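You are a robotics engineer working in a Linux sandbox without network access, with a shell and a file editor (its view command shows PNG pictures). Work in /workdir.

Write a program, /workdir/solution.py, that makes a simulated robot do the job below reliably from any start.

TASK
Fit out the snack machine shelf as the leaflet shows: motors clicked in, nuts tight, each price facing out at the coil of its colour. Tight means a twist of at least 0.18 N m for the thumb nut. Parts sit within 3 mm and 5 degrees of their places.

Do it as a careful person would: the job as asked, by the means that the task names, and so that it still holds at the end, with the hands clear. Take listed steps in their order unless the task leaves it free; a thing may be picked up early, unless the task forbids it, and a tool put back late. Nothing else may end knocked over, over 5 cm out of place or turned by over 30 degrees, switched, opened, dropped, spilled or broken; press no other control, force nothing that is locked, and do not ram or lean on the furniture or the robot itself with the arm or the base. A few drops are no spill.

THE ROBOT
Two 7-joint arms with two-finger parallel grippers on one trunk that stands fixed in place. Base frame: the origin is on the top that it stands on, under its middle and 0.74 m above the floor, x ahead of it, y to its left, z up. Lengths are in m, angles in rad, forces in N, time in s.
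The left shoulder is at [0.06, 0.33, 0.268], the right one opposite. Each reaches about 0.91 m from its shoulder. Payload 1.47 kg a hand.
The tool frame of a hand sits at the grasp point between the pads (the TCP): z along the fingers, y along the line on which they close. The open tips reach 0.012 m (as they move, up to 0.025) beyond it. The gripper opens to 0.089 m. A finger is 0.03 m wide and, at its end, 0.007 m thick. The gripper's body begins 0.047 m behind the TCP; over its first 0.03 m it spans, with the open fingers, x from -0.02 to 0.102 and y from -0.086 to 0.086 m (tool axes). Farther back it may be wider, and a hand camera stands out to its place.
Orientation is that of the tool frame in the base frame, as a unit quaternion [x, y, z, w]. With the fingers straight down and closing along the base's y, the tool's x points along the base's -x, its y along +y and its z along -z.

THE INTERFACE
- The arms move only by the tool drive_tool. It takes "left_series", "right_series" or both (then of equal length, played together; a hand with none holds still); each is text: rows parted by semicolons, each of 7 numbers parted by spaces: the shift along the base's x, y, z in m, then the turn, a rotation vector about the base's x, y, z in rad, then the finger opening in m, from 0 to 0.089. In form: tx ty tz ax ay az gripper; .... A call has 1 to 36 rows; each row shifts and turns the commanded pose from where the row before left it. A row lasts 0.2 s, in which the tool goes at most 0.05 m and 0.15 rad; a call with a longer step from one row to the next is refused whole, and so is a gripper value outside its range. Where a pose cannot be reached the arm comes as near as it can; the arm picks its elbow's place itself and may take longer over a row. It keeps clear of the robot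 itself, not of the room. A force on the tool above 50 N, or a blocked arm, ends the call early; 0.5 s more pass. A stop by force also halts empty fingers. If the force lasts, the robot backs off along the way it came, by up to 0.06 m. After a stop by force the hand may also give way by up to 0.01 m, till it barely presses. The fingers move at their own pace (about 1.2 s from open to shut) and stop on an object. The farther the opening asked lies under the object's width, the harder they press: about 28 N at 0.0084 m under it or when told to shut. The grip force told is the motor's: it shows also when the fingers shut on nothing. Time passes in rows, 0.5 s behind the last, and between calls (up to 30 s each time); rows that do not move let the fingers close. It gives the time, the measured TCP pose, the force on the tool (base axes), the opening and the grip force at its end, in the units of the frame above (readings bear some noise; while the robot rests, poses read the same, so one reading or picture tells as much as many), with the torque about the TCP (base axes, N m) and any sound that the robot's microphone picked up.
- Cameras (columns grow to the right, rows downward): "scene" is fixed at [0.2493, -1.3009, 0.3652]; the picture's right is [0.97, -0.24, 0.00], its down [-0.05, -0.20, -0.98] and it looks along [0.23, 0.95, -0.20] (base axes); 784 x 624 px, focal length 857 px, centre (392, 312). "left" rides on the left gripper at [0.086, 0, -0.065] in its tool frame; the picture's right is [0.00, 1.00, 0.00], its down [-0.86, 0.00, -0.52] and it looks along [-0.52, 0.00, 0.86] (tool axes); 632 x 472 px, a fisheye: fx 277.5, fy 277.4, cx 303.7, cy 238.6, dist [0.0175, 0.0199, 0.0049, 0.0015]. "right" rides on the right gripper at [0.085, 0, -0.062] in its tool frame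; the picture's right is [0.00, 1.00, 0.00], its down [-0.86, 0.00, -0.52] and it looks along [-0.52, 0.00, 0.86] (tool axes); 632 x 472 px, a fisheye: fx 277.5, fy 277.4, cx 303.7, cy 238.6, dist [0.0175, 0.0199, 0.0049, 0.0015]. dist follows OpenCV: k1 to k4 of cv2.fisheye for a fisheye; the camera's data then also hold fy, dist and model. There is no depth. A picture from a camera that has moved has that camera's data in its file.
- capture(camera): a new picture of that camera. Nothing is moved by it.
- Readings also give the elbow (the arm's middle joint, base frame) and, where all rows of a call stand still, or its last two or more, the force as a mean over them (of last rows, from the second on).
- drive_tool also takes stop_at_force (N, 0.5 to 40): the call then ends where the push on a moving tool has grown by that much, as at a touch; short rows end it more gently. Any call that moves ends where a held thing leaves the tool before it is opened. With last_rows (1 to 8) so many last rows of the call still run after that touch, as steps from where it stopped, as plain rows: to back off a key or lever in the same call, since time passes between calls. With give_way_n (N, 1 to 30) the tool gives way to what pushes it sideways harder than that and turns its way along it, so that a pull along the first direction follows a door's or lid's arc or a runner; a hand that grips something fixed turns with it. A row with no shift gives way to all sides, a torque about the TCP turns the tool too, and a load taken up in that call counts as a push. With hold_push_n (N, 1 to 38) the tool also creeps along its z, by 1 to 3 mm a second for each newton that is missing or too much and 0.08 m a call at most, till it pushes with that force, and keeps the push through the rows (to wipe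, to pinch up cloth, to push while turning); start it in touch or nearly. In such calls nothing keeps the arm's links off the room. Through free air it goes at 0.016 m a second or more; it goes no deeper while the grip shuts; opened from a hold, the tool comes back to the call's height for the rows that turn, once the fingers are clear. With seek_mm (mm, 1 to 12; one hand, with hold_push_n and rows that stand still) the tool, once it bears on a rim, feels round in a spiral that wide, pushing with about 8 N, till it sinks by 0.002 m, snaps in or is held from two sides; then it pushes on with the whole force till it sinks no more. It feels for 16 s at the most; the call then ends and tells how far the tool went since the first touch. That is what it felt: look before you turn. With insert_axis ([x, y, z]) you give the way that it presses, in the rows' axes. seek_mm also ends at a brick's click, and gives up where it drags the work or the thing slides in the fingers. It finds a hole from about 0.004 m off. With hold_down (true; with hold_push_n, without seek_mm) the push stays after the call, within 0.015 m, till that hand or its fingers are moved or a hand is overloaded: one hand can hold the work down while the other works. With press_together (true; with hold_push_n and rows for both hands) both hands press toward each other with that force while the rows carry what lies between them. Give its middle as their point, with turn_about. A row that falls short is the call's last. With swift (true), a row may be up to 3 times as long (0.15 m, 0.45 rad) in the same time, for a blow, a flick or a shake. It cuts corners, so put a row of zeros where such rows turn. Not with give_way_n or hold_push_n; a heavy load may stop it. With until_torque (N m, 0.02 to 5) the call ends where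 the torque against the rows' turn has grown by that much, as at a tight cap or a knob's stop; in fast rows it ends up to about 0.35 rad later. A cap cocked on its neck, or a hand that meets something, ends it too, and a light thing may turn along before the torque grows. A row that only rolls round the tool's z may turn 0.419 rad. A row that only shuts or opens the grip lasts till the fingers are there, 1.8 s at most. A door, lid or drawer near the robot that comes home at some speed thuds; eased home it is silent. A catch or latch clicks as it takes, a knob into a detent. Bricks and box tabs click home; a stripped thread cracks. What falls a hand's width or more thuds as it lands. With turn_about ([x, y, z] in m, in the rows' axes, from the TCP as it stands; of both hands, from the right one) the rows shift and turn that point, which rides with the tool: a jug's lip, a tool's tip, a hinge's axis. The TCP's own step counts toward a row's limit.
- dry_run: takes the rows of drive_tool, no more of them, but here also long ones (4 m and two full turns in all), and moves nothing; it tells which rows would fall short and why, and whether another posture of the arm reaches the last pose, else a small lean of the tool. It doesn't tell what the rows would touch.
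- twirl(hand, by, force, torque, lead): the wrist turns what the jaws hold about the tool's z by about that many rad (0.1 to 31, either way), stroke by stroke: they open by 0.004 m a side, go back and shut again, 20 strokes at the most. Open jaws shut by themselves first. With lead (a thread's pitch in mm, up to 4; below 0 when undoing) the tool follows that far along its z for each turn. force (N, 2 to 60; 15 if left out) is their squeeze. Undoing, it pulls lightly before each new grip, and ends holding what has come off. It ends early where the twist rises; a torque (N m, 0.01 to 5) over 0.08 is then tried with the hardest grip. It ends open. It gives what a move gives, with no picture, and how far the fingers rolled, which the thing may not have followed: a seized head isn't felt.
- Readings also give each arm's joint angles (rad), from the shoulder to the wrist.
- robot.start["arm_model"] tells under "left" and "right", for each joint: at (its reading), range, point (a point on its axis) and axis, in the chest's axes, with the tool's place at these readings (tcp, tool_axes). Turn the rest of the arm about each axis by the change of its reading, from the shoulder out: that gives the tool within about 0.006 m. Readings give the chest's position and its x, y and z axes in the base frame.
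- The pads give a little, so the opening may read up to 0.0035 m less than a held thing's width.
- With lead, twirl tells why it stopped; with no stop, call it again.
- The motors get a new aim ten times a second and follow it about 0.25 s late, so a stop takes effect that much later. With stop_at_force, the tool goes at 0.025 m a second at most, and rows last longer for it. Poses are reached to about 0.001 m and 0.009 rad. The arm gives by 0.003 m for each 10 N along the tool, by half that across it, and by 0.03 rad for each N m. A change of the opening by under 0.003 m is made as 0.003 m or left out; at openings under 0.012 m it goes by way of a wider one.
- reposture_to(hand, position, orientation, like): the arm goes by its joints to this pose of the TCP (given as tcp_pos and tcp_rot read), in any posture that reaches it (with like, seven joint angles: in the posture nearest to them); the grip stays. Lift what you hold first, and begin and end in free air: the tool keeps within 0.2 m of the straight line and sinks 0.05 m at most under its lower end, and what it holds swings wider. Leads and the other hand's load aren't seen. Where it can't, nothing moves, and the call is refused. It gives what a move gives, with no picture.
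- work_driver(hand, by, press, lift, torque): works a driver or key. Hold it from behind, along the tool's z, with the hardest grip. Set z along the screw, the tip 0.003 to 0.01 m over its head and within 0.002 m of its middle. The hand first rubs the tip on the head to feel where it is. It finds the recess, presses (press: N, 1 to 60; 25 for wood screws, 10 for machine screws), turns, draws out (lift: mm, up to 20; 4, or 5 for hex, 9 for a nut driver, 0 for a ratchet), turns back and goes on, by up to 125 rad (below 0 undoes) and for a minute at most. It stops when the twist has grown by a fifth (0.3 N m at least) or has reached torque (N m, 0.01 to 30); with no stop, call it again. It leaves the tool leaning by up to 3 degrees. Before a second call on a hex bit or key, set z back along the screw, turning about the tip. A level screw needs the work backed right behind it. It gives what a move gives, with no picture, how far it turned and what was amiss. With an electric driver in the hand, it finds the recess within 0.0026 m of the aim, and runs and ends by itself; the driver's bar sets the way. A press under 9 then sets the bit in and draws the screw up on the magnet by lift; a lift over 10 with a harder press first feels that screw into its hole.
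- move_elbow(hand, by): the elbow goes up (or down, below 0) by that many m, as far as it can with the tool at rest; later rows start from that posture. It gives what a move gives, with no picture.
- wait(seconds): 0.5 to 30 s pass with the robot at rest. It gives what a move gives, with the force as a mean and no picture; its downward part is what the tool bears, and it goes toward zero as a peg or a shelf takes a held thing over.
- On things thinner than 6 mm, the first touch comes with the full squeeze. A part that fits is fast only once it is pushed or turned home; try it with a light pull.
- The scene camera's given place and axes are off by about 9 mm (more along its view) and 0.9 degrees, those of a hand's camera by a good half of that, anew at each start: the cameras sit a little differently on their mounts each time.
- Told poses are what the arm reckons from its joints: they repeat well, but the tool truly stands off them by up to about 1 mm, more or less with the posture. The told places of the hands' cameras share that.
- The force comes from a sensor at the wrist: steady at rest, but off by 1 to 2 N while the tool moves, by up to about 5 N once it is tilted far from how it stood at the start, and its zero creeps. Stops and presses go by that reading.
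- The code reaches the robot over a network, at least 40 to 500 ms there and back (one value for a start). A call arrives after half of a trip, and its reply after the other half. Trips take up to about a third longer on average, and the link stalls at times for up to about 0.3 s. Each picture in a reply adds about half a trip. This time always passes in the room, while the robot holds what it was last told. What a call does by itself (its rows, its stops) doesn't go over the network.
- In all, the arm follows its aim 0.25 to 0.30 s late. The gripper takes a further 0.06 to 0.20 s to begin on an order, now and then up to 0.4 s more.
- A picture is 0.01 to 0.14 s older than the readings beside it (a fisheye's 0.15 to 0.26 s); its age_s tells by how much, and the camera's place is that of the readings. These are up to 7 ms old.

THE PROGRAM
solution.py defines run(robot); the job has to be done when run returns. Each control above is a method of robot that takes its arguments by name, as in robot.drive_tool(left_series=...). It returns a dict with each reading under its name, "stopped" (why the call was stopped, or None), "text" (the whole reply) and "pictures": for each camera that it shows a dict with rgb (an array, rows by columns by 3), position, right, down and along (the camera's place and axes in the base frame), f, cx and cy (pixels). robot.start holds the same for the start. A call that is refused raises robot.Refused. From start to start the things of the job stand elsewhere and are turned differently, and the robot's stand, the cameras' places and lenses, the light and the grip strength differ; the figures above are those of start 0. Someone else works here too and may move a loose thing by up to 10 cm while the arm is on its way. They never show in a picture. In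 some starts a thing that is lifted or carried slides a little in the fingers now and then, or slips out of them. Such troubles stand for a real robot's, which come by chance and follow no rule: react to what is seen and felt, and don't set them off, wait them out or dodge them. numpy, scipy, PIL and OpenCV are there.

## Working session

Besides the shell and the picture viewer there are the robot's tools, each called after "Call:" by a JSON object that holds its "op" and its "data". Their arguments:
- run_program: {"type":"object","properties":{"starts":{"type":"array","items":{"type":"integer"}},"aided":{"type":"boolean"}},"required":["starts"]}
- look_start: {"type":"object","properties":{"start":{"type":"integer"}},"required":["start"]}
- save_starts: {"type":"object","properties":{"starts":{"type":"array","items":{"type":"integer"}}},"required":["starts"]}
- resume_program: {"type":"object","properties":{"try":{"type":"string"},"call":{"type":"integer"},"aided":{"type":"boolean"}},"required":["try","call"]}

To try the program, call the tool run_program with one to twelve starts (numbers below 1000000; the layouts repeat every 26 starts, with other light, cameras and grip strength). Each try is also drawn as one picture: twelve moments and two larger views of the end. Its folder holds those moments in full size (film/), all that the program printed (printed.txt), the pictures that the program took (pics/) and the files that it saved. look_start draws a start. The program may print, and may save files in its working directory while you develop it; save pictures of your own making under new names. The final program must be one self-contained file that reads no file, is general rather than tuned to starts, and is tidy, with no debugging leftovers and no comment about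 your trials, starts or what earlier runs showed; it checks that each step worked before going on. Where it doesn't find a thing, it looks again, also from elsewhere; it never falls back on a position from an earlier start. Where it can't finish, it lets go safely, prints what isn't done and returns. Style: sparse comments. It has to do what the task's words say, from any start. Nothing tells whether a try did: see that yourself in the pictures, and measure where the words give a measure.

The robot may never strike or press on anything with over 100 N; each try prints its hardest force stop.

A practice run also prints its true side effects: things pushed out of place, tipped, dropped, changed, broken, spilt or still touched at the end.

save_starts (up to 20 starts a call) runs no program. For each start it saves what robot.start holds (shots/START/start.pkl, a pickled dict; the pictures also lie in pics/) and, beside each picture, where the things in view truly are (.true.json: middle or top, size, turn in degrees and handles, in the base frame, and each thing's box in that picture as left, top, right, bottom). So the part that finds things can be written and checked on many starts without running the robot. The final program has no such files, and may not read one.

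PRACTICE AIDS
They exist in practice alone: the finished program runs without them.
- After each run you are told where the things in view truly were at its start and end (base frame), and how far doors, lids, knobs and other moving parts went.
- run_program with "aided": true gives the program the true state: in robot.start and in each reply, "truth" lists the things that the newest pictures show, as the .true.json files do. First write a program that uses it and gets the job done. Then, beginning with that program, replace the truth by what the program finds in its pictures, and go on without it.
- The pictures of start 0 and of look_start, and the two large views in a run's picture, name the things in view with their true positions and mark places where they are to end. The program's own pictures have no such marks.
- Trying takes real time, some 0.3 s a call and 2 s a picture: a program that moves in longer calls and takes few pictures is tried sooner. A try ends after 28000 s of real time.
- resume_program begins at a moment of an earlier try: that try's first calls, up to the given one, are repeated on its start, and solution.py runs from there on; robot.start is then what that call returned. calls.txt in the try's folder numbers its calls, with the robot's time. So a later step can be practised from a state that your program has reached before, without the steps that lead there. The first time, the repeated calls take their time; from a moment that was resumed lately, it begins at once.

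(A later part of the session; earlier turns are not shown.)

```bash
cd /workdir; cat dev/meas.py dev/m3.py dev/m4.py dev/m5.py dev/pk.py dev/mont.py dev/ov.py dev/build.sh
```

```text
"""dev: joint fit of camera corrections, object poses and dimensions"""
import sys,pickle,glob
exec(open('/workdir/src/a_math.py').read()); exec(open('/workdir/src/b_shape.py').read())
np.set_printoptions(suppress=True,precision=2,linewidth=200)
MOUNT=frame(Rotation.from_matrix(np.array([[0,1,0],[-.856,0,-.517],[-.517,0,.856]]).T).as_matrix(),(.0862,0,-.0652))
def fingers(op):
    o=op*500; S=[]
    for s in(1,-1):
        S.append(box((-17,17),(s*(o-2),s*(o+17)),(-50,28 if op<.07 else 16),0))
        S.append(box((-20,20),(s*(o-8),s*90),(-75,-22),0))
    S.append(box((-30,30),(-90,90),(-120,-48),0))
    return Shape(S,20)
class V:
    def __init__(s,f,mode='cam'):
        D=pickle.load(open(f,'rb'));p=D['pic'];s.p=p;s.name=f.split('/')[-1][:-4];L=D['last']
        s.hand=D.get('hand') or min(('left','right'),key=lambda h:norm(np.array(L[h+'_tcp_pos'])-p['position']))
        s.key=f.split('/')[-2]+s.hand;s.L=L
        s.told=frame(Rotation.from_matrix(np.c_[p['right'],p['down'],p['along']]).as_matrix(),p['position'])
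        s.tool=frame((s.told@inv(MOUNT))[:3,:3],L[s.hand+'_tcp_pos'])
        if mode=='tcp': s.told=s.tool@MOUNT
        s.im=cv2.GaussianBlur(p['rgb'].astype('f4'),(0,0),.6); s.op=L[s.hand+'_opening']; s.fing=fingers(s.op); s.truth=D['truth']
        s.noise=np.zeros(6)
    def proj(s,P):
        p=s.p;r=np.hypot(P[:,0],P[:,1]);t=np.arctan2(r,P[:,2]);k=p['dist'];q=t*t
        f=t*(1+q*(k[0]+q*(k[1]+q*(k[2]+q*k[3]))))/np.maximum(r,1e-9)
        return np.c_[p['f']*P[:,0]*f+p['cx'],p['fy']*P[:,1]*f+p['cy']]
def visible(v,sh,C,mask=True,occ=()):
    eye=inv(C)[:3,3]; face=np.einsum('nkd,nd->nk',sh.sides,unit(eye-sh.points))>0.02
    ok=np.where(sh.sharp,face.any(1),face.sum(1)==1); i=np.flatnonzero(ok)
    i=i[~sh.hides(eye,sh.points[i])]
    P=carry(C,sh.points[i]);u=v.proj(P)
    k=(u[:,0]>6)&(u[:,0]<625)&(u[:,1]>6)&(u[:,1]<465)&(np.hypot(u[:,0]-304,u[:,1]-238)<300)
    if mask: k&=~v.fing.hides(MOUNT[:3,3],carry(MOUNT,P))
    for o,Co in occ: k&=~o.hides(inv(Co)[:3,3],carry(inv(Co),P))
    return i[k],face.sum(1)[i[k]]==1
def search(v,u,t,reach):
    n=np.c_[-t[:,1],t[:,0]]; d=np.arange(-reach-1,reach+1.01,.5); pr=0
    for a in(-1.2,0,1.2):
        g=(u+a*t)[:,None]+d[:,None]*n[:,None]
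        pr=pr+cv2.remap(v.im,g[...,0].astype('f4'),g[...,1].astype('f4'),cv2.INTER_CUBIC)/3
    m=norm(pr[:,2:]-pr[:,:-2]); d=d[1:-1]; lev=pr[:,1:-1].mean(2)
    pk=(m[:,1:-1]>=m[:,2:])&(m[:,1:-1]>m[:,:-2])
    sc=np.where(pk,np.sqrt(m[:,1:-1])*np.exp(-.5*(d[1:-1]/(.8*reach))**2),0); j=sc.argmax(1)+1; r=np.arange(len(u))
    a,b,c=m[r,j-1],m[r,j],m[r,j+1]
    off=d[j]+.25*(a-c)/np.minimum(a-2*b+c,-1e-6)
    w=np.clip((b-4)/14,0,1)*(sc.max(1)>0)
    return n,np.where(w>0,off,0),w
CORR={}
def cam(v): return v.told@twist(CORR.setdefault(v.key,np.zeros(6)))@twist(v.noise)
def solve(items,dims,free,reaches,cal=True,nz=(.3e-3,1e-3),verbose=True,prior=5.):
    """items: dicts with make(dims)->Shape, T, views, dof (6 sigmas), optional held"""
    views=list({id(v):v for it in items for v in it['views']}.values()); keys=sorted({v.key for v in views}); d0=dict(dims)
    for reach in reaches:
        N=len(free)+6*(len(items)+len(keys)+len(views)); rowsJ=[];R=[];W=[];who=[]
        cache={}
        for a,it in enumerate(items):
            if it['make'] not in cache:
                sh=it['make'](dims); dC=[]
                for f in free:
                    d2=dict(dims);d2[f]+=.01;dC.append((it['make'](d2,True)-sh.corners)/.01)
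                cache[it['make']]=sh,np.array(dC).reshape(len(free),len(sh.corners),3)
            sh,dC=cache[it['make']]; ia,ib,tt=sh.rows[:,0].astype(int),sh.rows[:,1].astype(int),sh.rows[:,2:3]
            dP=dC[:,ia]*(1-tt)+dC[:,ib]*tt
            for v in it['views']:
                C=inv(cam(v))@(it['T'] if 'held' not in it else it['held'](v)@it['T']); i,sil=visible(v,sh,C,it.get('mask',True))
                if it.get('sil'): i=i[sil]
                if 'only' in it: i=i[it['only'](sh,i)]
                if not len(i): continue
                P=carry(C,sh.points[i]);u=v.proj(P);t=unit(v.proj(P+1e-4*sh.tangents[i]@C[:3,:3].T)-u)
                n,off,w=search(v,u,t,reach)
                g=np.stack([((v.proj(P+1e-5*e)-u)*n).sum(1)/1e-5 for e in np.eye(3)],1); go=g@C[:3,:3]
                J=np.zeros((len(i),N)); J[:,:len(free)]=np.einsum('fnd,nd->nf',dP[:,i],go)
                o=len(free)+6*a; J[:,o:o+6]=np.c_[go,np.cross(sh.points[i],go)]
                Jc=-np.c_[g,np.cross(P,g)]
                o=len(free)+6*(len(items)+keys.index(v.key)); J[:,o:o+6]=Jc
                if 'held' not in it or it.get('noisy'): o=len(free)+6*(len(items)+len(keys)+views.index(v)); J[:,o:o+6]=Jc
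                rowsJ.append(J);R.append(off);W.append(w);who+=[v.name]*len(i)
        J=np.vstack(rowsJ);R=np.concatenate(R);W=np.concatenate(W)
        sig=np.r_[[prior]*len(free),*[np.maximum(it['dof'],1e-8) for it in items],*[[.01]*3+[.02]*3 if cal else [1e-8]*6]*len(keys),*[[nz[0]]*3+[nz[1]]*3]*len(views)]
        x0=np.r_[[dims[f]-d0[f] for f in free],np.zeros(6*len(items)),*[CORR[k]*cal for k in keys],*[v.noise for v in views]]
        x=np.zeros(N)
        for k in range(6):
            r=R-J@x; c=max(.5,reach*.5*.75**k); w=W/(1+(r/c)**2)**2/2
            H=(J*w[:,None]).T@J+np.diag(sig**-2.); x=np.linalg.solve(H,(J*w[:,None]).T@R-x0*sig**-2.)
        for a,f in enumerate(free): dims[f]+=x[a]
        y=x[len(free):].reshape(-1,6)
        for a,it in enumerate(items): it['T']=it['T']@twist(y[a])
        for a,k in enumerate(keys): CORR[k]=CORR[k]+y[len(items)+a]
        for a,v in enumerate(views): v.noise=v.noise+y[len(items)+len(keys)+a]
    r=R-J@x; sd=np.sqrt(np.diag(np.linalg.inv(H)))
    if verbose:
        print('n',len(r),'strong',(W>.5).mean().round(2),'median |r|',np.median(abs(r[W>.5])).round(3),'inl',(abs(r[W>.5])<.6).mean().round(2))
        print(' '.join('%s=%.2f(%.2f)'%(f,dims[f],sd[a]) for a,f in enumerate(free)))
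        for k in keys: print(k,CORR[k]*1000)
        print('noise rms',np.sqrt(np.mean([v.noise**2 for v in views],0))*1000)
def overlay(v,items,dims,zoom=3,size=(600,450),centre=None,gam=.6):
    U=[]
    for it in items:
        if v not in it['views']: continue
        sh=it['make'](dims);C=inv(cam(v))@(it['T'] if 'held' not in it else it['held'](v)@it['T']); i,_=visible(v,sh,C,it.get('mask',True)); U.append(v.proj(carry(C,sh.points[i])))
        if len(sh.wire): U.append(v.proj(carry(C,sh.wire)))
        if centre is not None and len(centre)==3: centre=v.proj(carry(C,[np.array(centre)*MM]))[0]
    U=np.vstack(U); c=U.mean(0) if centre is None else np.array(centre)
    M=np.array([[-zoom,0,size[0]/2+zoom*c[0]],[0,-zoom,size[1]/2+zoom*c[1]]])
    im=cv2.warpAffine(v.p['rgb'][...,::-1],M,size,flags=cv2.INTER_CUBIC); im=(255*(im/255.)**gam).astype('u1')
    for p in U@M[:,:2].T+M[:,2]: cv2.circle(im,(int(p[0]*16),int(p[1]*16)),14,(0,0,255),-1,cv2.LINE_AA,4)
    cv2.putText(im,v.name,(4,16),0,.55,(255,0,255),2)
    return im
def tile(L,cols,out):
    L=list(L)
    while len(L)%cols: L.append(L[0]*0)
    cv2.imwrite(out,np.vstack([np.hstack(L[i:i+cols]) for i in range(0,len(L),cols)]))
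class Lazy:
    def __init__(s,c,col=0): s.corners=np.array(c,float)*MM
def maker(fn,step=3.):
    def make(d,corners=False):
        if corners:
            global Solid
            K=Solid; Solid=Lazy
            try: return np.vstack([s.corners for s in fn(type('D',(),d))])
            finally: Solid=K
        return Shape(fn(type('D',(),d)),step)
    return make
def truthT(v,name,k=0):
    t=[t for t in v.truth if name in t['name']][k]; return planar(*t['centre'][:2],np.radians(t['yaw']))
def rect(v,T,xr,yr,sc,gam=.6,grid=10,label=''):
    U,W=np.meshgrid(np.arange(xr[0],xr[1],1/sc),np.arange(yr[1],yr[0],-1/sc))
    u=v.proj(carry(inv(cam(v))@T,np.dstack([U,W,0*U]).reshape(-1,3)*MM)).reshape(*U.shape,2).astype('f4')
    im=cv2.remap(v.p['rgb'][...,::-1],u[...,0],u[...,1],cv2.INTER_CUBIC)
    im=(255*(im/255.)**gam).astype('u1')
    for x in range(int(np.ceil(xr[0]/grid))*grid,int(xr[1]),grid):
        cv2.putText(im,str(x),(int((x-xr[0])*sc)-10,im.shape[0]-3),0,.35,(0,255,255),1)
        for y in range(int(np.ceil(yr[0]/grid))*grid,int(yr[1]),grid):
            cv2.circle(im,(int((x-xr[0])*sc),int((yr[1]-y)*sc)),1,(0,0,255),-1)
            cv2.putText(im,str(y),(0,int((yr[1]-y)*sc)+4),0,.35,(0,255,255),1)
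    cv2.putText(im,v.name+label,(30,16),0,.55,(255,0,255),2)
    return im
XZ=frame(np.array([[1,0,0],[0,0,-1],[0,1,0]]))  # picture plane x,z
YZ=frame(np.array([[0,0,1],[1,0,0],[0,1,0]]))
exec(open('/workdir/dev/meas.py').read())
C,T7,T5=pickle.load(open('dev/m2.pkl','rb'));CORR.update(C)
mode=sys.argv[1] if len(sys.argv)>1 else 'cam'
vs=[V(f,mode) for f in sorted(glob.glob('runs/007_start20/cal_*.pkl'))]
ws={n:V(f'runs/005_start2/{n}.pkl',mode) for n in 'top backL backR backlow backlowR front frontR frontlow side sideback frontin'.split()}
def shelf(d):
    S=[box((s*d.xi,s*d.xo),(-d.yo,d.yo),(0,d.hw),0) for s in(1,-1)]
    S+=[box((-d.xi,d.xi),(-d.yo,d.yo),(0,d.fl),0),box((-d.xi,d.xi),(d.ly,d.yo),(d.fl,d.lz),0),box((-d.xi,d.xi),(-d.yo,d.fy),(d.fl,d.fz),0),
        box((-d.xi,d.xi),(d.b0,d.b1),(d.fl,d.nz),0)]
    xs=[-d.xi,-d.p-d.nw,-d.p+d.nw,-d.nw,d.nw,d.p-d.nw,d.p+d.nw,d.xi]
    S+=[box(xs[i:i+2],(d.b0,d.b1),(d.nz,d.bz),0) for i in(0,2,4,6)]
    for x in(-d.p,0,d.p):
        for s in(1,-1):
            S.append(Solid(np.r_[np.c_[ring(d.pr,12,(x+s*d.px,d.py)),[d.fl]*12],np.c_[ring(d.pr,12,(x+s*d.px,d.py)),[d.pz]*12]],0))
            S.append(prism([(x+s*d.ko,d.fz),(x+s*d.ko,d.kz),(x+s*(d.ki+d.kc),d.kz),(x+s*d.ki,d.kz-d.kd),(x+s*d.ki,d.fz)],1,(-d.yo,d.fy),0))
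            e=-d.yo if s<0 else d.fy
            S.append(prism([(e,d.fz),(e,d.kz),(d.ky+s*(d.kh+d.kc),d.kz),(d.ky+s*d.kh,d.kz-d.kd),(d.ky+s*d.kh,d.fz)],0,(x-d.ko,x+d.ko),0))
    for x in(-d.p/2,d.p/2):
        S+=[prism(ring(d.hr,6,(x,d.hy),.5),2,(d.fl,d.hz),0),prism(ring(d.sr,12,(x,d.hy)),2,(d.hz,d.sz),0),box((x-d.go,x+d.go),(d.e0,d.e1),(d.fl,d.gz),0)]
        for s in(1,-1):
            for ys in((d.e1,d.g1),(d.g0,d.b0)):
                S.append(prism([(x+s*d.go,d.fl),(x+s*d.go,d.gz),(x+s*(d.gi+d.gc),d.gz),(x+s*d.gi,d.gz-d.gd),(x+s*d.gi,d.fl)],1,ys,0))
    return S
dims=dict(xi=108,xo=111,yo=126,hw=36,fl=4.5,ly=123,lz=12,fy=-114,fz=8,b0=72.5,b1=76.5,nz=23,bz=35,p=72,nw=5.2,pr=2.4,px=12,py=103,pz=10,
 ko=27,kz=20,ki=23.6,kc=1.5,kd=2.5,ky=-120,kh=3,hr=6.9,hy=102.5,hz=63,sr=2.8,sz=77,go=5.5,e0=-112.5,e1=-108.5,gz=30,g1=-101.5,g0=65.5,gi=2.5,gc=1.8,gd=5)
mk=maker(shelf,2)
I=[dict(make=mk,T=T5,views=list(ws.values()),dof=[.002,.002,0,0,0,.01]),dict(make=mk,T=T7,views=vs,dof=[.002,.002,0,0,0,.01])]
free=[k for k in dims if k not in()]
solve(I,dims,free,[4,3,3,2,2,1.5,1.5],prior=1.5)
pickle.dump((CORR,I[1]['T'],I[0]['T'],dims),open('dev/m3.pkl','wb'))
if mode=='cam': tile([overlay(ws[n],I,dims,4,(900,600),c) for n,c in(('backR',(50,90,20)),('frontin',(30,-110,10)),('backlow',(0,70,30)),('front',(30,-110,10)))],2,'v/a.png')
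exec(open('/workdir/dev/meas.py').read())
C,T7,T5,_=pickle.load(open('dev/m3.pkl','rb'))
for h in('left','right'): CORR['008_start20'+h]=C['007_start20'+h]; CORR['007_start20'+h]=C['007_start20'+h]
G=lambda n:[V(f) for f in sorted(glob.glob(f'runs/008_start20/{n}[0-9].pkl'))]
def P(x,y,a): return planar(x,y,np.radians(a))
def motor(d):
    c=.8
    S=[box((-d.fx,d.fx),(-d.fy,d.fy),(0,d.fz),0),prism([(s*a,t*b) for s in(1,-1) for t in(1,-1) for a,b in((d.bx-c,d.by),(d.bx,d.by-c))],2,(d.fz,d.h),0),
       box((-d.kx,d.kx),(d.ky,-d.by),(d.k0,d.k1),0),box((-d.lx,d.lx),(-d.ly,d.ly),(d.h,d.h+.1),0)]
    for s in(1,-1): S.append(prism([(s*d.kx,d.k1),(s*d.kx,d.k2),(s*(d.ki+d.kc),d.k2),(s*d.ki,d.k2-d.kd),(s*d.ki,d.k1)],1,(d.ky,-d.by),0))
    return S
def coil(d):
    S=[prism(ring(d.af/2/np.cos(np.pi/8),8,(0,d.zc),.5),1,(-d.t/2,d.t/2),0),box((-d.bx,d.bx),(d.t/2,d.bl),(d.zc-d.bz,d.zc+d.bz),0)]
    return S
def divider(d):
    return [prism([(-d.l,0),(d.l,0),(d.l,d.h),(-d.l+d.cy,d.h),(-d.l,d.cz)],0,(-d.t,d.t),0)]
def tag(d):
    return [box((-d.x,d.x),(-d.t,d.t),(8,d.h),0),box((-d.lx,d.lx),(-d.t-.1,-d.t),(d.l0,d.l1),0)]
def cover(d):
    return [box((-d.x,d.x),(-d.y,d.y),(0,d.t),0),box((-d.hx,d.hx),(-d.hy,d.hy),(d.t,d.hz),0)]+[prism(ring(d.r,12,(s*d.ox,d.oy)),2,(d.t,d.t+.1),0) for s in(1,-1)]
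def nut(d):
    return [prism(ring(d.r,20),2,(0,d.h),0),prism(ring(d.ri,12),2,(d.h,d.h+.1),0)]
if __name__=='__main__':
    out=[];dof=[.003,.003,0,0,0,.03]
    def do(name,fn,dims,I,fixed=(),show=(),zoom=4,c=None):
        mk=maker(fn,1.5)
        for it in I: it['make']=mk; it.setdefault('dof',dof)
        print('==',name)
        solve(I,dims,[],[6,4],cal=False,verbose=False); solve(I,dims,[k for k in dims if k not in fixed],[5,4,3,2,2,1.5],cal=False,prior=2)
        for it in I: print((it['T'][:3,3]*1000).round(1),np.degrees(heading(it['T'])).round(1))
        for v in show: out.append(overlay(v,I,dims,zoom,(460,400),c))
        return I
    ms=G('ms');ml=G('ml')
    do('motor',motor,dict(fx=20,fy=13,fz=9,bx=20,by=13,h=57,kx=14,ky=-26,k0=11,k1=20,k2=42,ki=3.6,kc=1.5,kd=3,lx=18,ly=11),[dict(T=P(.258,-.293,-83)@shift(0,.0065),views=ms)],show=ms[:3])
    cs={c:G(c) for c in('green','yellow','red')}
    I=do('coil',coil,dict(af=52,zc=26,t=12,bx=3,bz=6,bl=24),[dict(T=P(*a)@shift(0,.0735),views=cs[c]) for c,a in(('green',(.304,.069,-96)),('yellow',(.313,.259,-86)),('red',(.535,.263,175)))],show=[cs['green'][1]],c=(0,0,26),zoom=3)
    pickle.dump([it['T'] for it in I],open('dev/coilT.pkl','wb'))
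    dv=G('div')
    do('div',divider,dict(l=90.5,h=56,cy=20,cz=36,t=2),[dict(T=P(.375,.38,-96)@shift(0,0,.008),views=dv),dict(T=P(.37,.337,-96)@shift(0,0,.008),views=dv)],show=dv[:2],zoom=1.5)
    tg=G('tag')
    do('tag',tag,dict(x=23,t=2.5,h=32,lx=19,l0=13,l1=28),[dict(T=P(.31,-.386,-89)@shift(0,0,.005),views=tg)],show=[tg[0],tg[1],tg[2]],zoom=3)
    cv=G('cov')
    do('cover',cover,dict(x=104,y=24,t=2,hx=3,hy=18,hz=21,r=3.5,ox=36,oy=0),[dict(T=P(.477,-.449,-81),views=cv)],show=cv[1:3],zoom=2.5)
    nt=G('nut')
    do('nut',nut,dict(r=13,h=16,ri=3),[dict(T=P(.326,-.54,0),views=nt)],show=nt[1:2],zoom=7)
    tile(out,4,'v/a.png')
exec(open('/workdir/dev/m4.py').read().split("if __name__")[0])
from scipy.optimize import minimize
Ts=pickle.load(open('dev/coilT.pkl','rb'))
def wire(p,n,t=None):
    R,y0,pitch,ph,r=p; t=np.arange(0,n,.02) if t is None else t
    a=ph+2*np.pi*t*SG
    return np.c_[R*np.cos(a),y0-pitch*t,27.2+R*np.sin(a)]*MM
out=[]
for c,T,n in zip(('green','yellow','red'),Ts,(7,5,4)):
    vs=G(c)
    for v in vs:
        l=np.log(v.im+8); v.g=cv2.GaussianBlur(l[...,2]-l[...,0],(0,0),.8); v.g-=cv2.GaussianBlur(v.g,(0,0),8)
    def score(p,t=None,each=False):
        s=0
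        for v in vs:
            u=v.proj(carry(inv(cam(v))@T,wire(p,n,np.arange(.3,n-.3,.02) if t is None else t))).astype('f4')
            s=s+cv2.remap(v.g,u[None,:,0],u[None,:,1],cv2.INTER_LINEAR)[0]
        return s if each else -s.mean()
    best=[]
    for SG in(1,-1):
        for pitch in np.arange(150/n,170/n,2/n):
            for ph in np.arange(0,6.28,.15): best.append((score([25,-7,pitch,ph,2]),SG,pitch,ph))
    _,SG,pitch,ph=min(best)
    r=minimize(lambda x:score([x[0],-7,x[1],x[2],2]),[25,pitch,ph],method='Nelder-Mead')
    p=[r.x[0],-7,r.x[1],r.x[2],2]; print(c,SG,r.x,np.degrees(r.x[2])%360,r.fun,r.x[1]*n)
    for k in (1,3):
        v=vs[k]; dims=dict(af=54.3,zc=27.2,t=12,bx=4,bz=5,bl=28)
        mk=lambda d:Shape(coil(type('D',(),d)),3,wire(p,n)/MM,2)
        out.append(overlay(v,[dict(make=mk,T=T,views=vs)],dims,2.2 if k==3 else 3,(900,400),None if k==3 else (0,-40,27),.8))
tile(out,2,'v/a.png')
import sys,pickle,cv2,numpy as np
sys.path.insert(0,'dev')
from mont import mont
# usage: pk.py out cols w gamma crop run names...
out,cols,w,gam,crop,run=sys.argv[1:7]
L=[]
for n in sys.argv[7:]:
    im=pickle.load(open(f'{run}/{n}.pkl','rb'))['pic']['rgb'][::-1,::-1,::-1]
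    c=float(crop);H,W=im.shape[:2];cx,cy=W-304,H-239
    im=im[max(0,int(cy-236*c)):int(cy+236*c),max(0,int(cx-316*c)):int(cx+316*c)]
    L.append(np.ascontiguousarray((255*(im/255.)**float(gam)).astype('u1')))
mont(L,out,int(cols),int(w),sys.argv[7:])
import sys,cv2,numpy as np
def mont(files,out,cols=3,w=632,labels=None):
    T=[]
    for i,f in enumerate(files):
        im=cv2.imread(f) if isinstance(f,str) else f
        im=cv2.resize(im,(w,int(w*472/632)),interpolation=cv2.INTER_AREA if im.shape[1]>w else cv2.INTER_CUBIC)
        if labels: cv2.putText(im,str(labels[i]),(4,16),0,.55,(255,0,255),2)
        T.append(im)
    while len(T)%cols: T.append(np.zeros_like(T[0]))
    cv2.imwrite(out,np.vstack([np.hstack(T[i:i+cols]) for i in range(0,len(T),cols)]))
if __name__=='__main__':
    fs=sys.argv[4:]
    mont(fs,sys.argv[1],int(sys.argv[2]),int(sys.argv[3]),[f.replace('pics/','').replace('shots/','').replace('runs/','')[-28:-4] for f in fs])
import json,pickle,numpy as np,cv2,glob
def things(s):
    out={}
    L=[]
    for c in ['scene','left','right']:
        for t in json.load(open(f'shots/{s}/pics/000_{c}.true.json'))['things']:
            k=(t['name'],tuple(t['centre']))
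            if k not in out: out[k]=t; L.append(t)
    return L
if __name__=='__main__':
  tiles=[]
  for s in range(26):
    d=pickle.load(open(f'shots/{s}/start.pkl','rb'))
    im=np.full((400,480,3),255,np.uint8)
    P=lambda x,y:(int(240-y*280),int(330-x*280))
    for t in things(s):
        c=np.array(t['centre'][:2]);a=np.radians(t['yaw']);sx,sy=t['size'][:2]
        if t['tilt']==90: sy=t['size'][2]
        R=np.array([[np.cos(a),-np.sin(a)],[np.sin(a),np.cos(a)]])
        pts=np.array([P(*(c+R@np.array([i*sx/2,j*sy/2]))) for i,j in[(-1,-1),(1,-1),(1,1),(-1,1)]])
        n=t['name'];col=(0,0,255) if 'red' in n else (0,200,230) if 'yellow' in n else (0,160,0) if 'green' in n else (255,0,0) if n=='coil motor' else (0,0,0)
        cv2.polylines(im,[pts],True,col,2 if (n=='coil motor' and t['tilt']==0) else 1)
        cv2.line(im,P(*c),P(*(c+R@np.array([0,sy/2]))),col,1)
    for y in(.33,-.33): cv2.circle(im,P(.06,y),17,(128,128,128),2)
    for h in('left','right'): cv2.drawMarker(im,P(*d[h+'_tcp_pos'][:2]),(255,0,255),cv2.MARKER_CROSS,10)
    cv2.putText(im,str(s),(5,25),0,.8,(0,0,0),2)
    cv2.rectangle(im,(0,0),(479,399),(0,0,0),1)
    tiles.append(im)
    T=things(s)
    sh=[t for t in T if 'shelf' in t['name']][0]
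    print(s,len(T),sh['centre'],sh['yaw'],[ (t['tilt'],t['yaw']) for t in T if t['name']=='coil motor'],d['pictures']['scene']['position'],d['left_tcp_pos'],d['right_tcp_pos'])
  tiles+= [np.full((400,480,3),255,np.uint8)]*(32-26)
  for k in range(3):
    T=tiles[k*9:k*9+9]
    cv2.imwrite(f'v/ov{k}.png',np.vstack([np.hstack(T[i*3:i*3+3]) for i in range(3)]))
#!/bin/bash
cd /workdir; cat "$@" > solution.py; python3 -m py_compile solution.py
```

View /workdir/start0/pics/000_scene.png

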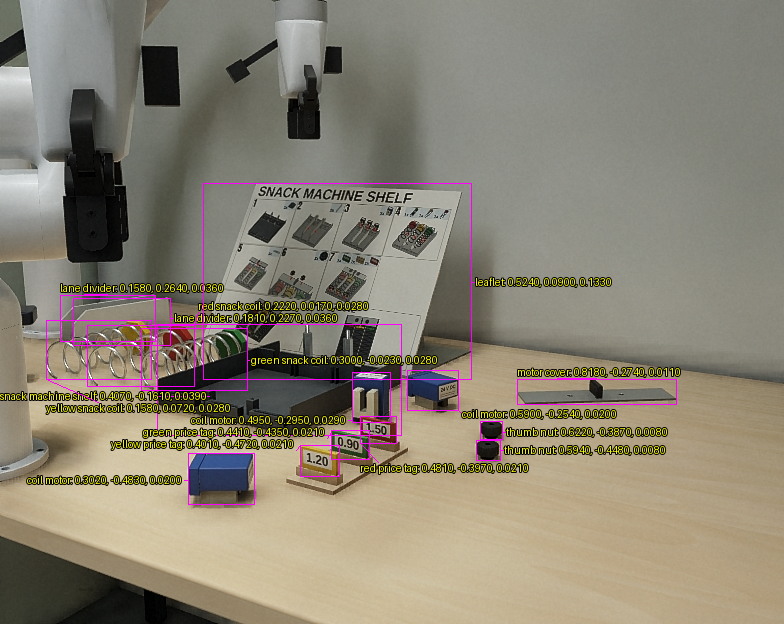

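```bash
cd /workdir; ls runs/007_start20/*.pkl runs/008_start20/*.pkl | xargs -n1 basename | tr '\n' ' '; cat dev/e5r.py; cat dev/e4r.py; python3 dev/pk.py v/a.png 3 632 0.8 1 runs/008_start20 own_left89 own_right75 own_right45 own_right26 own_right5 own_left0; cat shots/20/pics/000_scene.true.json | head -c 2500
```

```text
cal_left0.pkl cal_left1.pkl cal_left2.pkl cal_left3.pkl cal_left4.pkl cal_left5.pkl cal_left6.pkl cal_left7.pkl cal_right0.pkl cal_right1.pkl cal_right2.pkl cal_right3.pkl cal_right4.pkl cal_right5.pkl cal_right6.pkl cal_right7.pkl gr0_0.pkl gr0_12.pkl gr0_30.pkl gr0_58.pkl gr0_89.pkl gr1_0.pkl gr1_12.pkl gr1_30.pkl gr1_58.pkl gr1_89.pkl gr2_89.pkl own_0.pkl own_12.pkl own_30.pkl own_58.pkl own_89.pkl cov0.pkl cov1.pkl cov2.pkl div0.pkl div1.pkl div2.pkl div3.pkl div4.pkl green0.pkl green1.pkl green2.pkl green3.pkl green4.pkl ml0.pkl ml1.pkl ml2.pkl ml3.pkl ms0.pkl ms1.pkl ms2.pkl ms3.pkl ms4.pkl nut0.pkl nut1.pkl nut2.pkl own_left0.pkl own_left12.pkl own_left30.pkl own_left45.pkl own_left58.pkl own_left75.pkl own_left89.pkl own_right26.pkl own_right45.pkl own_right5.pkl own_right75.pkl red0.pkl red1.pkl red2.pkl red3.pkl red4.pkl tag0.pkl tag1.pkl tag2.pkl tag3.pkl yellow0.pkl yellow1.pkl yellow2.pkl yellow3.pkl yellow4.pkl def run(robot):
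    np.set_printoptions(suppress=True,linewidth=200)
    b=Dev(robot); T=robot.start['truth']
    N=lambda n:[t for t in T if n in t['name']]
    park={'left':hanging((.32,.45,.33),0),'right':hanging((.32,-.5,.33),0)}
    b.rep('left',park['left'])
    def around(h,name,t,L):
        S=planar(*t['centre'][:2],np.radians(t['yaw']))
        for i,(pt,yaw,lean,dist) in enumerate(L):
            G=aim(carry(S,pt),np.radians(yaw+t['yaw']),lean,dist)
            G=moved(G,(0,0,max(0,.085-G[2,3])))
            if b.rep(h,moved(G,(0,0,.07))):
                b.go(h,G); b.cap(h,'%s%d'%(name,i)); b.go(h,moved(G,(0,0,.07)))
    h='right'
    M=N('coil motor')
    around(h,'ms',M[1],[((0,0,.03),y,l,.16) for y,l in((-90,-.1),(-30,0),(30,.1),(90,0),(-140,.3))])
    around(h,'ml',M[0],[((0,0,.03),y,l,.16) for y,l in((-90,-.3),(-20,-.3),(90,-.3),(180,-.3))])
    around(h,'tag',N('green price')[0],[((0,0,.02),y,l,.16) for y,l in((-90,-.1),(0,.2),(90,-.1),(150,0))])
    around(h,'cov',N('cover')[0],[((0,0,.0),y,l,.18) for y,l in((-90,.4),(0,0),(90,-.2))])
    around(h,'nut',N('nut')[0],[((0,0,.01),y,l,.15) for y,l in((-90,.4),(0,-.3),(120,-.3))])
    for g in (.075,.045,.026,.005):
        b.grip(h,g); b.cap(h,'own_right%d'%(g*1000))
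    b.grip(h,.089)
    b.rep(h,park[h]); h='left'
    for c in('green','yellow','red'):
        around(h,c,N(c+' snack')[0],[((0,.06,.03),90,0,.16),((0,.06,.03),0,0,.16),((0,.06,.03),180,0,.16),((0,0,.03),-70,.4,.2),((0,0,.03),20,.3,.2)][:5 if c!='red' else 5])
    around(h,'div',N('lane')[0],[((0,0,.03),0,-.2,.19),((0,0,.03),180,-.2,.19),((0,-.05,.03),-60,-.1,.18),((0,.05,.03),70,0,.18),((0,0,.03),100,.4,.2)])
    b.rep(h,hanging((.35,.1,.2),0))
    for g in (.089,.075,.058,.045,.03,.012,0):
        b.grip(h,g); b.cap(h,'own_left%d'%(g*1000))
def run(robot):
    np.set_printoptions(suppress=True,linewidth=200)
    b=Dev(robot); T=robot.start['truth']
    t=[t for t in T if 'shelf' in t['name']][0]
    S=planar(*t['centre'][:2],np.radians(t['yaw']))
    park={'left':hanging((.32,.45,.33),0),'right':hanging((.32,-.5,.33),0)}
    b.rep('left',park['left'])
    for h in('right','left'):
        for i,(pt,yaw,lean,dist) in enumerate([((0,0,.02),180,.2,.3),((0,.05,.02),95,0,.22),((0,.05,.02),-95,0,.22),((0,-.05,.02),0,0,.24),((0,-.09,.02),60,.4,.2),((0,.08,.02),-130,-.2,.2),((0,.08,.02),130,.3,.2),((0,-.1,.02),-70,.1,.17)]):
            G=aim(carry(S,pt),np.radians(yaw),lean,dist)
            if b.rep(h,moved(G,(0,0,.08))):
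                b.go(h,G); b.cap(h,'cal_%s%d'%(h,i)); b.go(h,moved(G,(0,0,.08)))
        if h=='right':
            for k in range(3): d=b.rows(h,[[0]*6+[.089]]); print(d['right_tcp_pos'],d['right_tcp_rot'],d['right_joint angles'])
            for k in range(5): d=b.rows(h,[[.0003,0,0,0,0,.002,.089]]); print(d['right_tcp_pos'],d['right_tcp_rot'],d['right_joint angles'])
            print(d['text'])
            print(robot.dry_run(right_series='0 0 -0.05 0 0 0 0.089; -0.3 -0.2 0 0 0 0 0.089'))
        b.rep(h,park[h])
    # the left camera looks at the right gripper
    P=np.array([.36,-.12,.2])
    for j,yaw in enumerate((-np.pi/2,0,np.pi/2+.3)):
        b.rep('right',hanging(P,yaw))
        G=aim(P+[0,0,.04],np.pi/2,-.85,.27 if j==2 else .21)
        b.rep('left',G)
        for g in (.089,.058,.03,.012,0) if j<2 else (.089,):
            b.grip('right',g); b.cap('left','gr%d_%d'%(j,g*1000))
            if j==0: b.cap('right','own_%d'%(g*1000))
        b.grip('right',.089)
        b.rep('left',park['left'])
{"time_s": 0.0, "things": [{"name": "snack machine shelf", "centre": [0.37, -0.1, 0.039], "size": [0.222, 0.252, 0.077], "yaw": -90.0, "tilt": 0, "foot_top_z": [0.0, 0.077], "box": [312, 239, 479, 415]}, {"name": "lane divider", "centre": [0.375, 0.38, 0.036], "size": [0.004, 0.181, 0.056], "yaw": -96.0, "tilt": 0, "foot_top_z": [0.008, 0.064], "box": [70, 220, 124, 335]}, {"name": "lane divider", "centre": [0.37, 0.337, 0.036], "size": [0.004, 0.181, 0.056], "yaw": -96.0, "tilt": 0, "foot_top_z": [0.008, 0.064], "box": [97, 226, 149, 342]}, {"name": "red snack coil", "centre": [0.535, 0.263, 0.028], "size": [0.057, 0.195, 0.057], "yaw": 175.0, "tilt": 0, "foot_top_z": [-0.001, 0.056], "box": [144, 181, 252, 228]}, {"name": "red price tag", "centre": [0.365, -0.385, 0.021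], "size": [0.046, 0.005, 0.032], "yaw": -89.0, "tilt": 0, "foot_top_z": [0.005, 0.037], "box": [566, 345, 600, 357]}, {"name": "yellow snack coil", "centre": [0.313, 0.259, 0.028], "size": [0.057, 0.195, 0.057], "yaw": -86.0, "tilt": 0, "foot_top_z": [-0.001, 0.056], "box": [134, 267, 190, 390]}, {"name": "yellow price tag", "centre": [0.255, -0.387, 0.021], "size": [0.046, 0.005, 0.032], "yaw": -89.0, "tilt": 0, "foot_top_z": [0.005, 0.037], "box": [563, 415, 599, 426]}, {"name": "green snack coil", "centre": [0.304, 0.069, 0.028], "size": [0.057, 0.195, 0.057], "yaw": -96.0, "tilt": 0, "foot_top_z": [-0.001, 0.056], "box": [247, 289, 315, 412]}, {"name": "green price tag", "centre": [0.31, -0.386, 0.021], "size": [0.046, 0.005, 0.032], "yaw": -89.0, "tilt": 0, "foot_top_z": [0.005, 0.037], "box": [565, 379, 599, 391]}, {"name": "motor cover", "centre": [0.477, -0.449, 0.011], "size": [0.208, 0.048, 0.021], "yaw": -81.0, "tilt": 0, "foot_top_z": [0.0, 0.021], "box": [557, 280, 690, 311]}, {"name": "coil motor", "centre": [0.171, -0.149, 0.02], "size": [0.04, 0.039, 0.057], "yaw": 164.0, "tilt": 90, "foot_top_z": [0.0, 0.039], "box": [390, 432, 437, 476]}, {"name": "coil motor", "centre": [0.258, -0.293, 0.029], "size": [0.04, 0.039, 0.057], "yaw": -83.0, "tilt": 0, "foot_top_z": [0.0, 0.057], "box": [501, 391, 534, 425]}, {"name": "coil motor", "centre": [0.516, -0.264, 0.02], "size": [0.04, 0.039, 0.057], "yaw": -113.0, "tilt": 90, "foot_top_z": [0.0, 0.039], "box": [493, 230, 525, 274]}, {"name": "thumb nut", "centre": [0.326, -0.54, 0.008], "size": [0.026, 0.026, 0.016], "yaw": 70.0, "tilt": 0, "foot_top_z": [0.0, 0.016], "box": [673, 382, 692, 401]}, {"name": "thumb nut", "centre": [
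```

View /workdir/v/a.png

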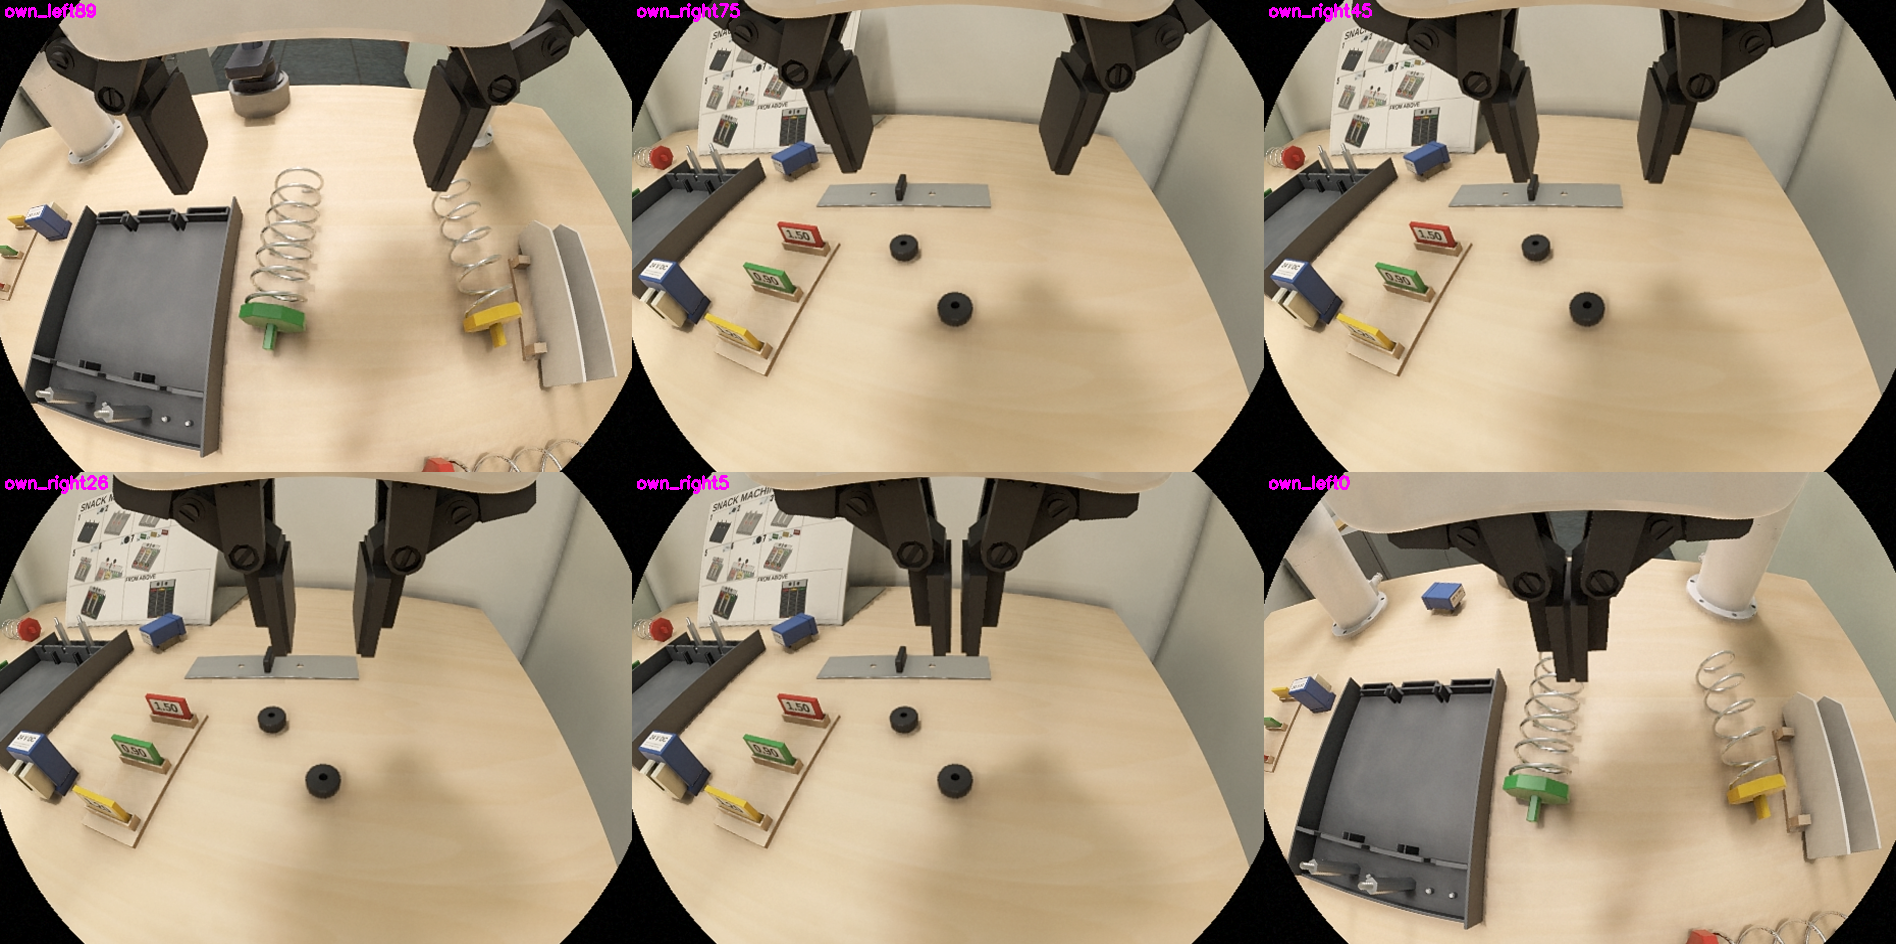

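```bash
cd /workdir; python3 dev/pk.py v/b.png 3 632 0.6 .6 runs/007_start20 gr0_89 gr0_58 gr0_0 gr1_89 gr1_30 gr1_0 gr2_89
```

```text
(no output)
```

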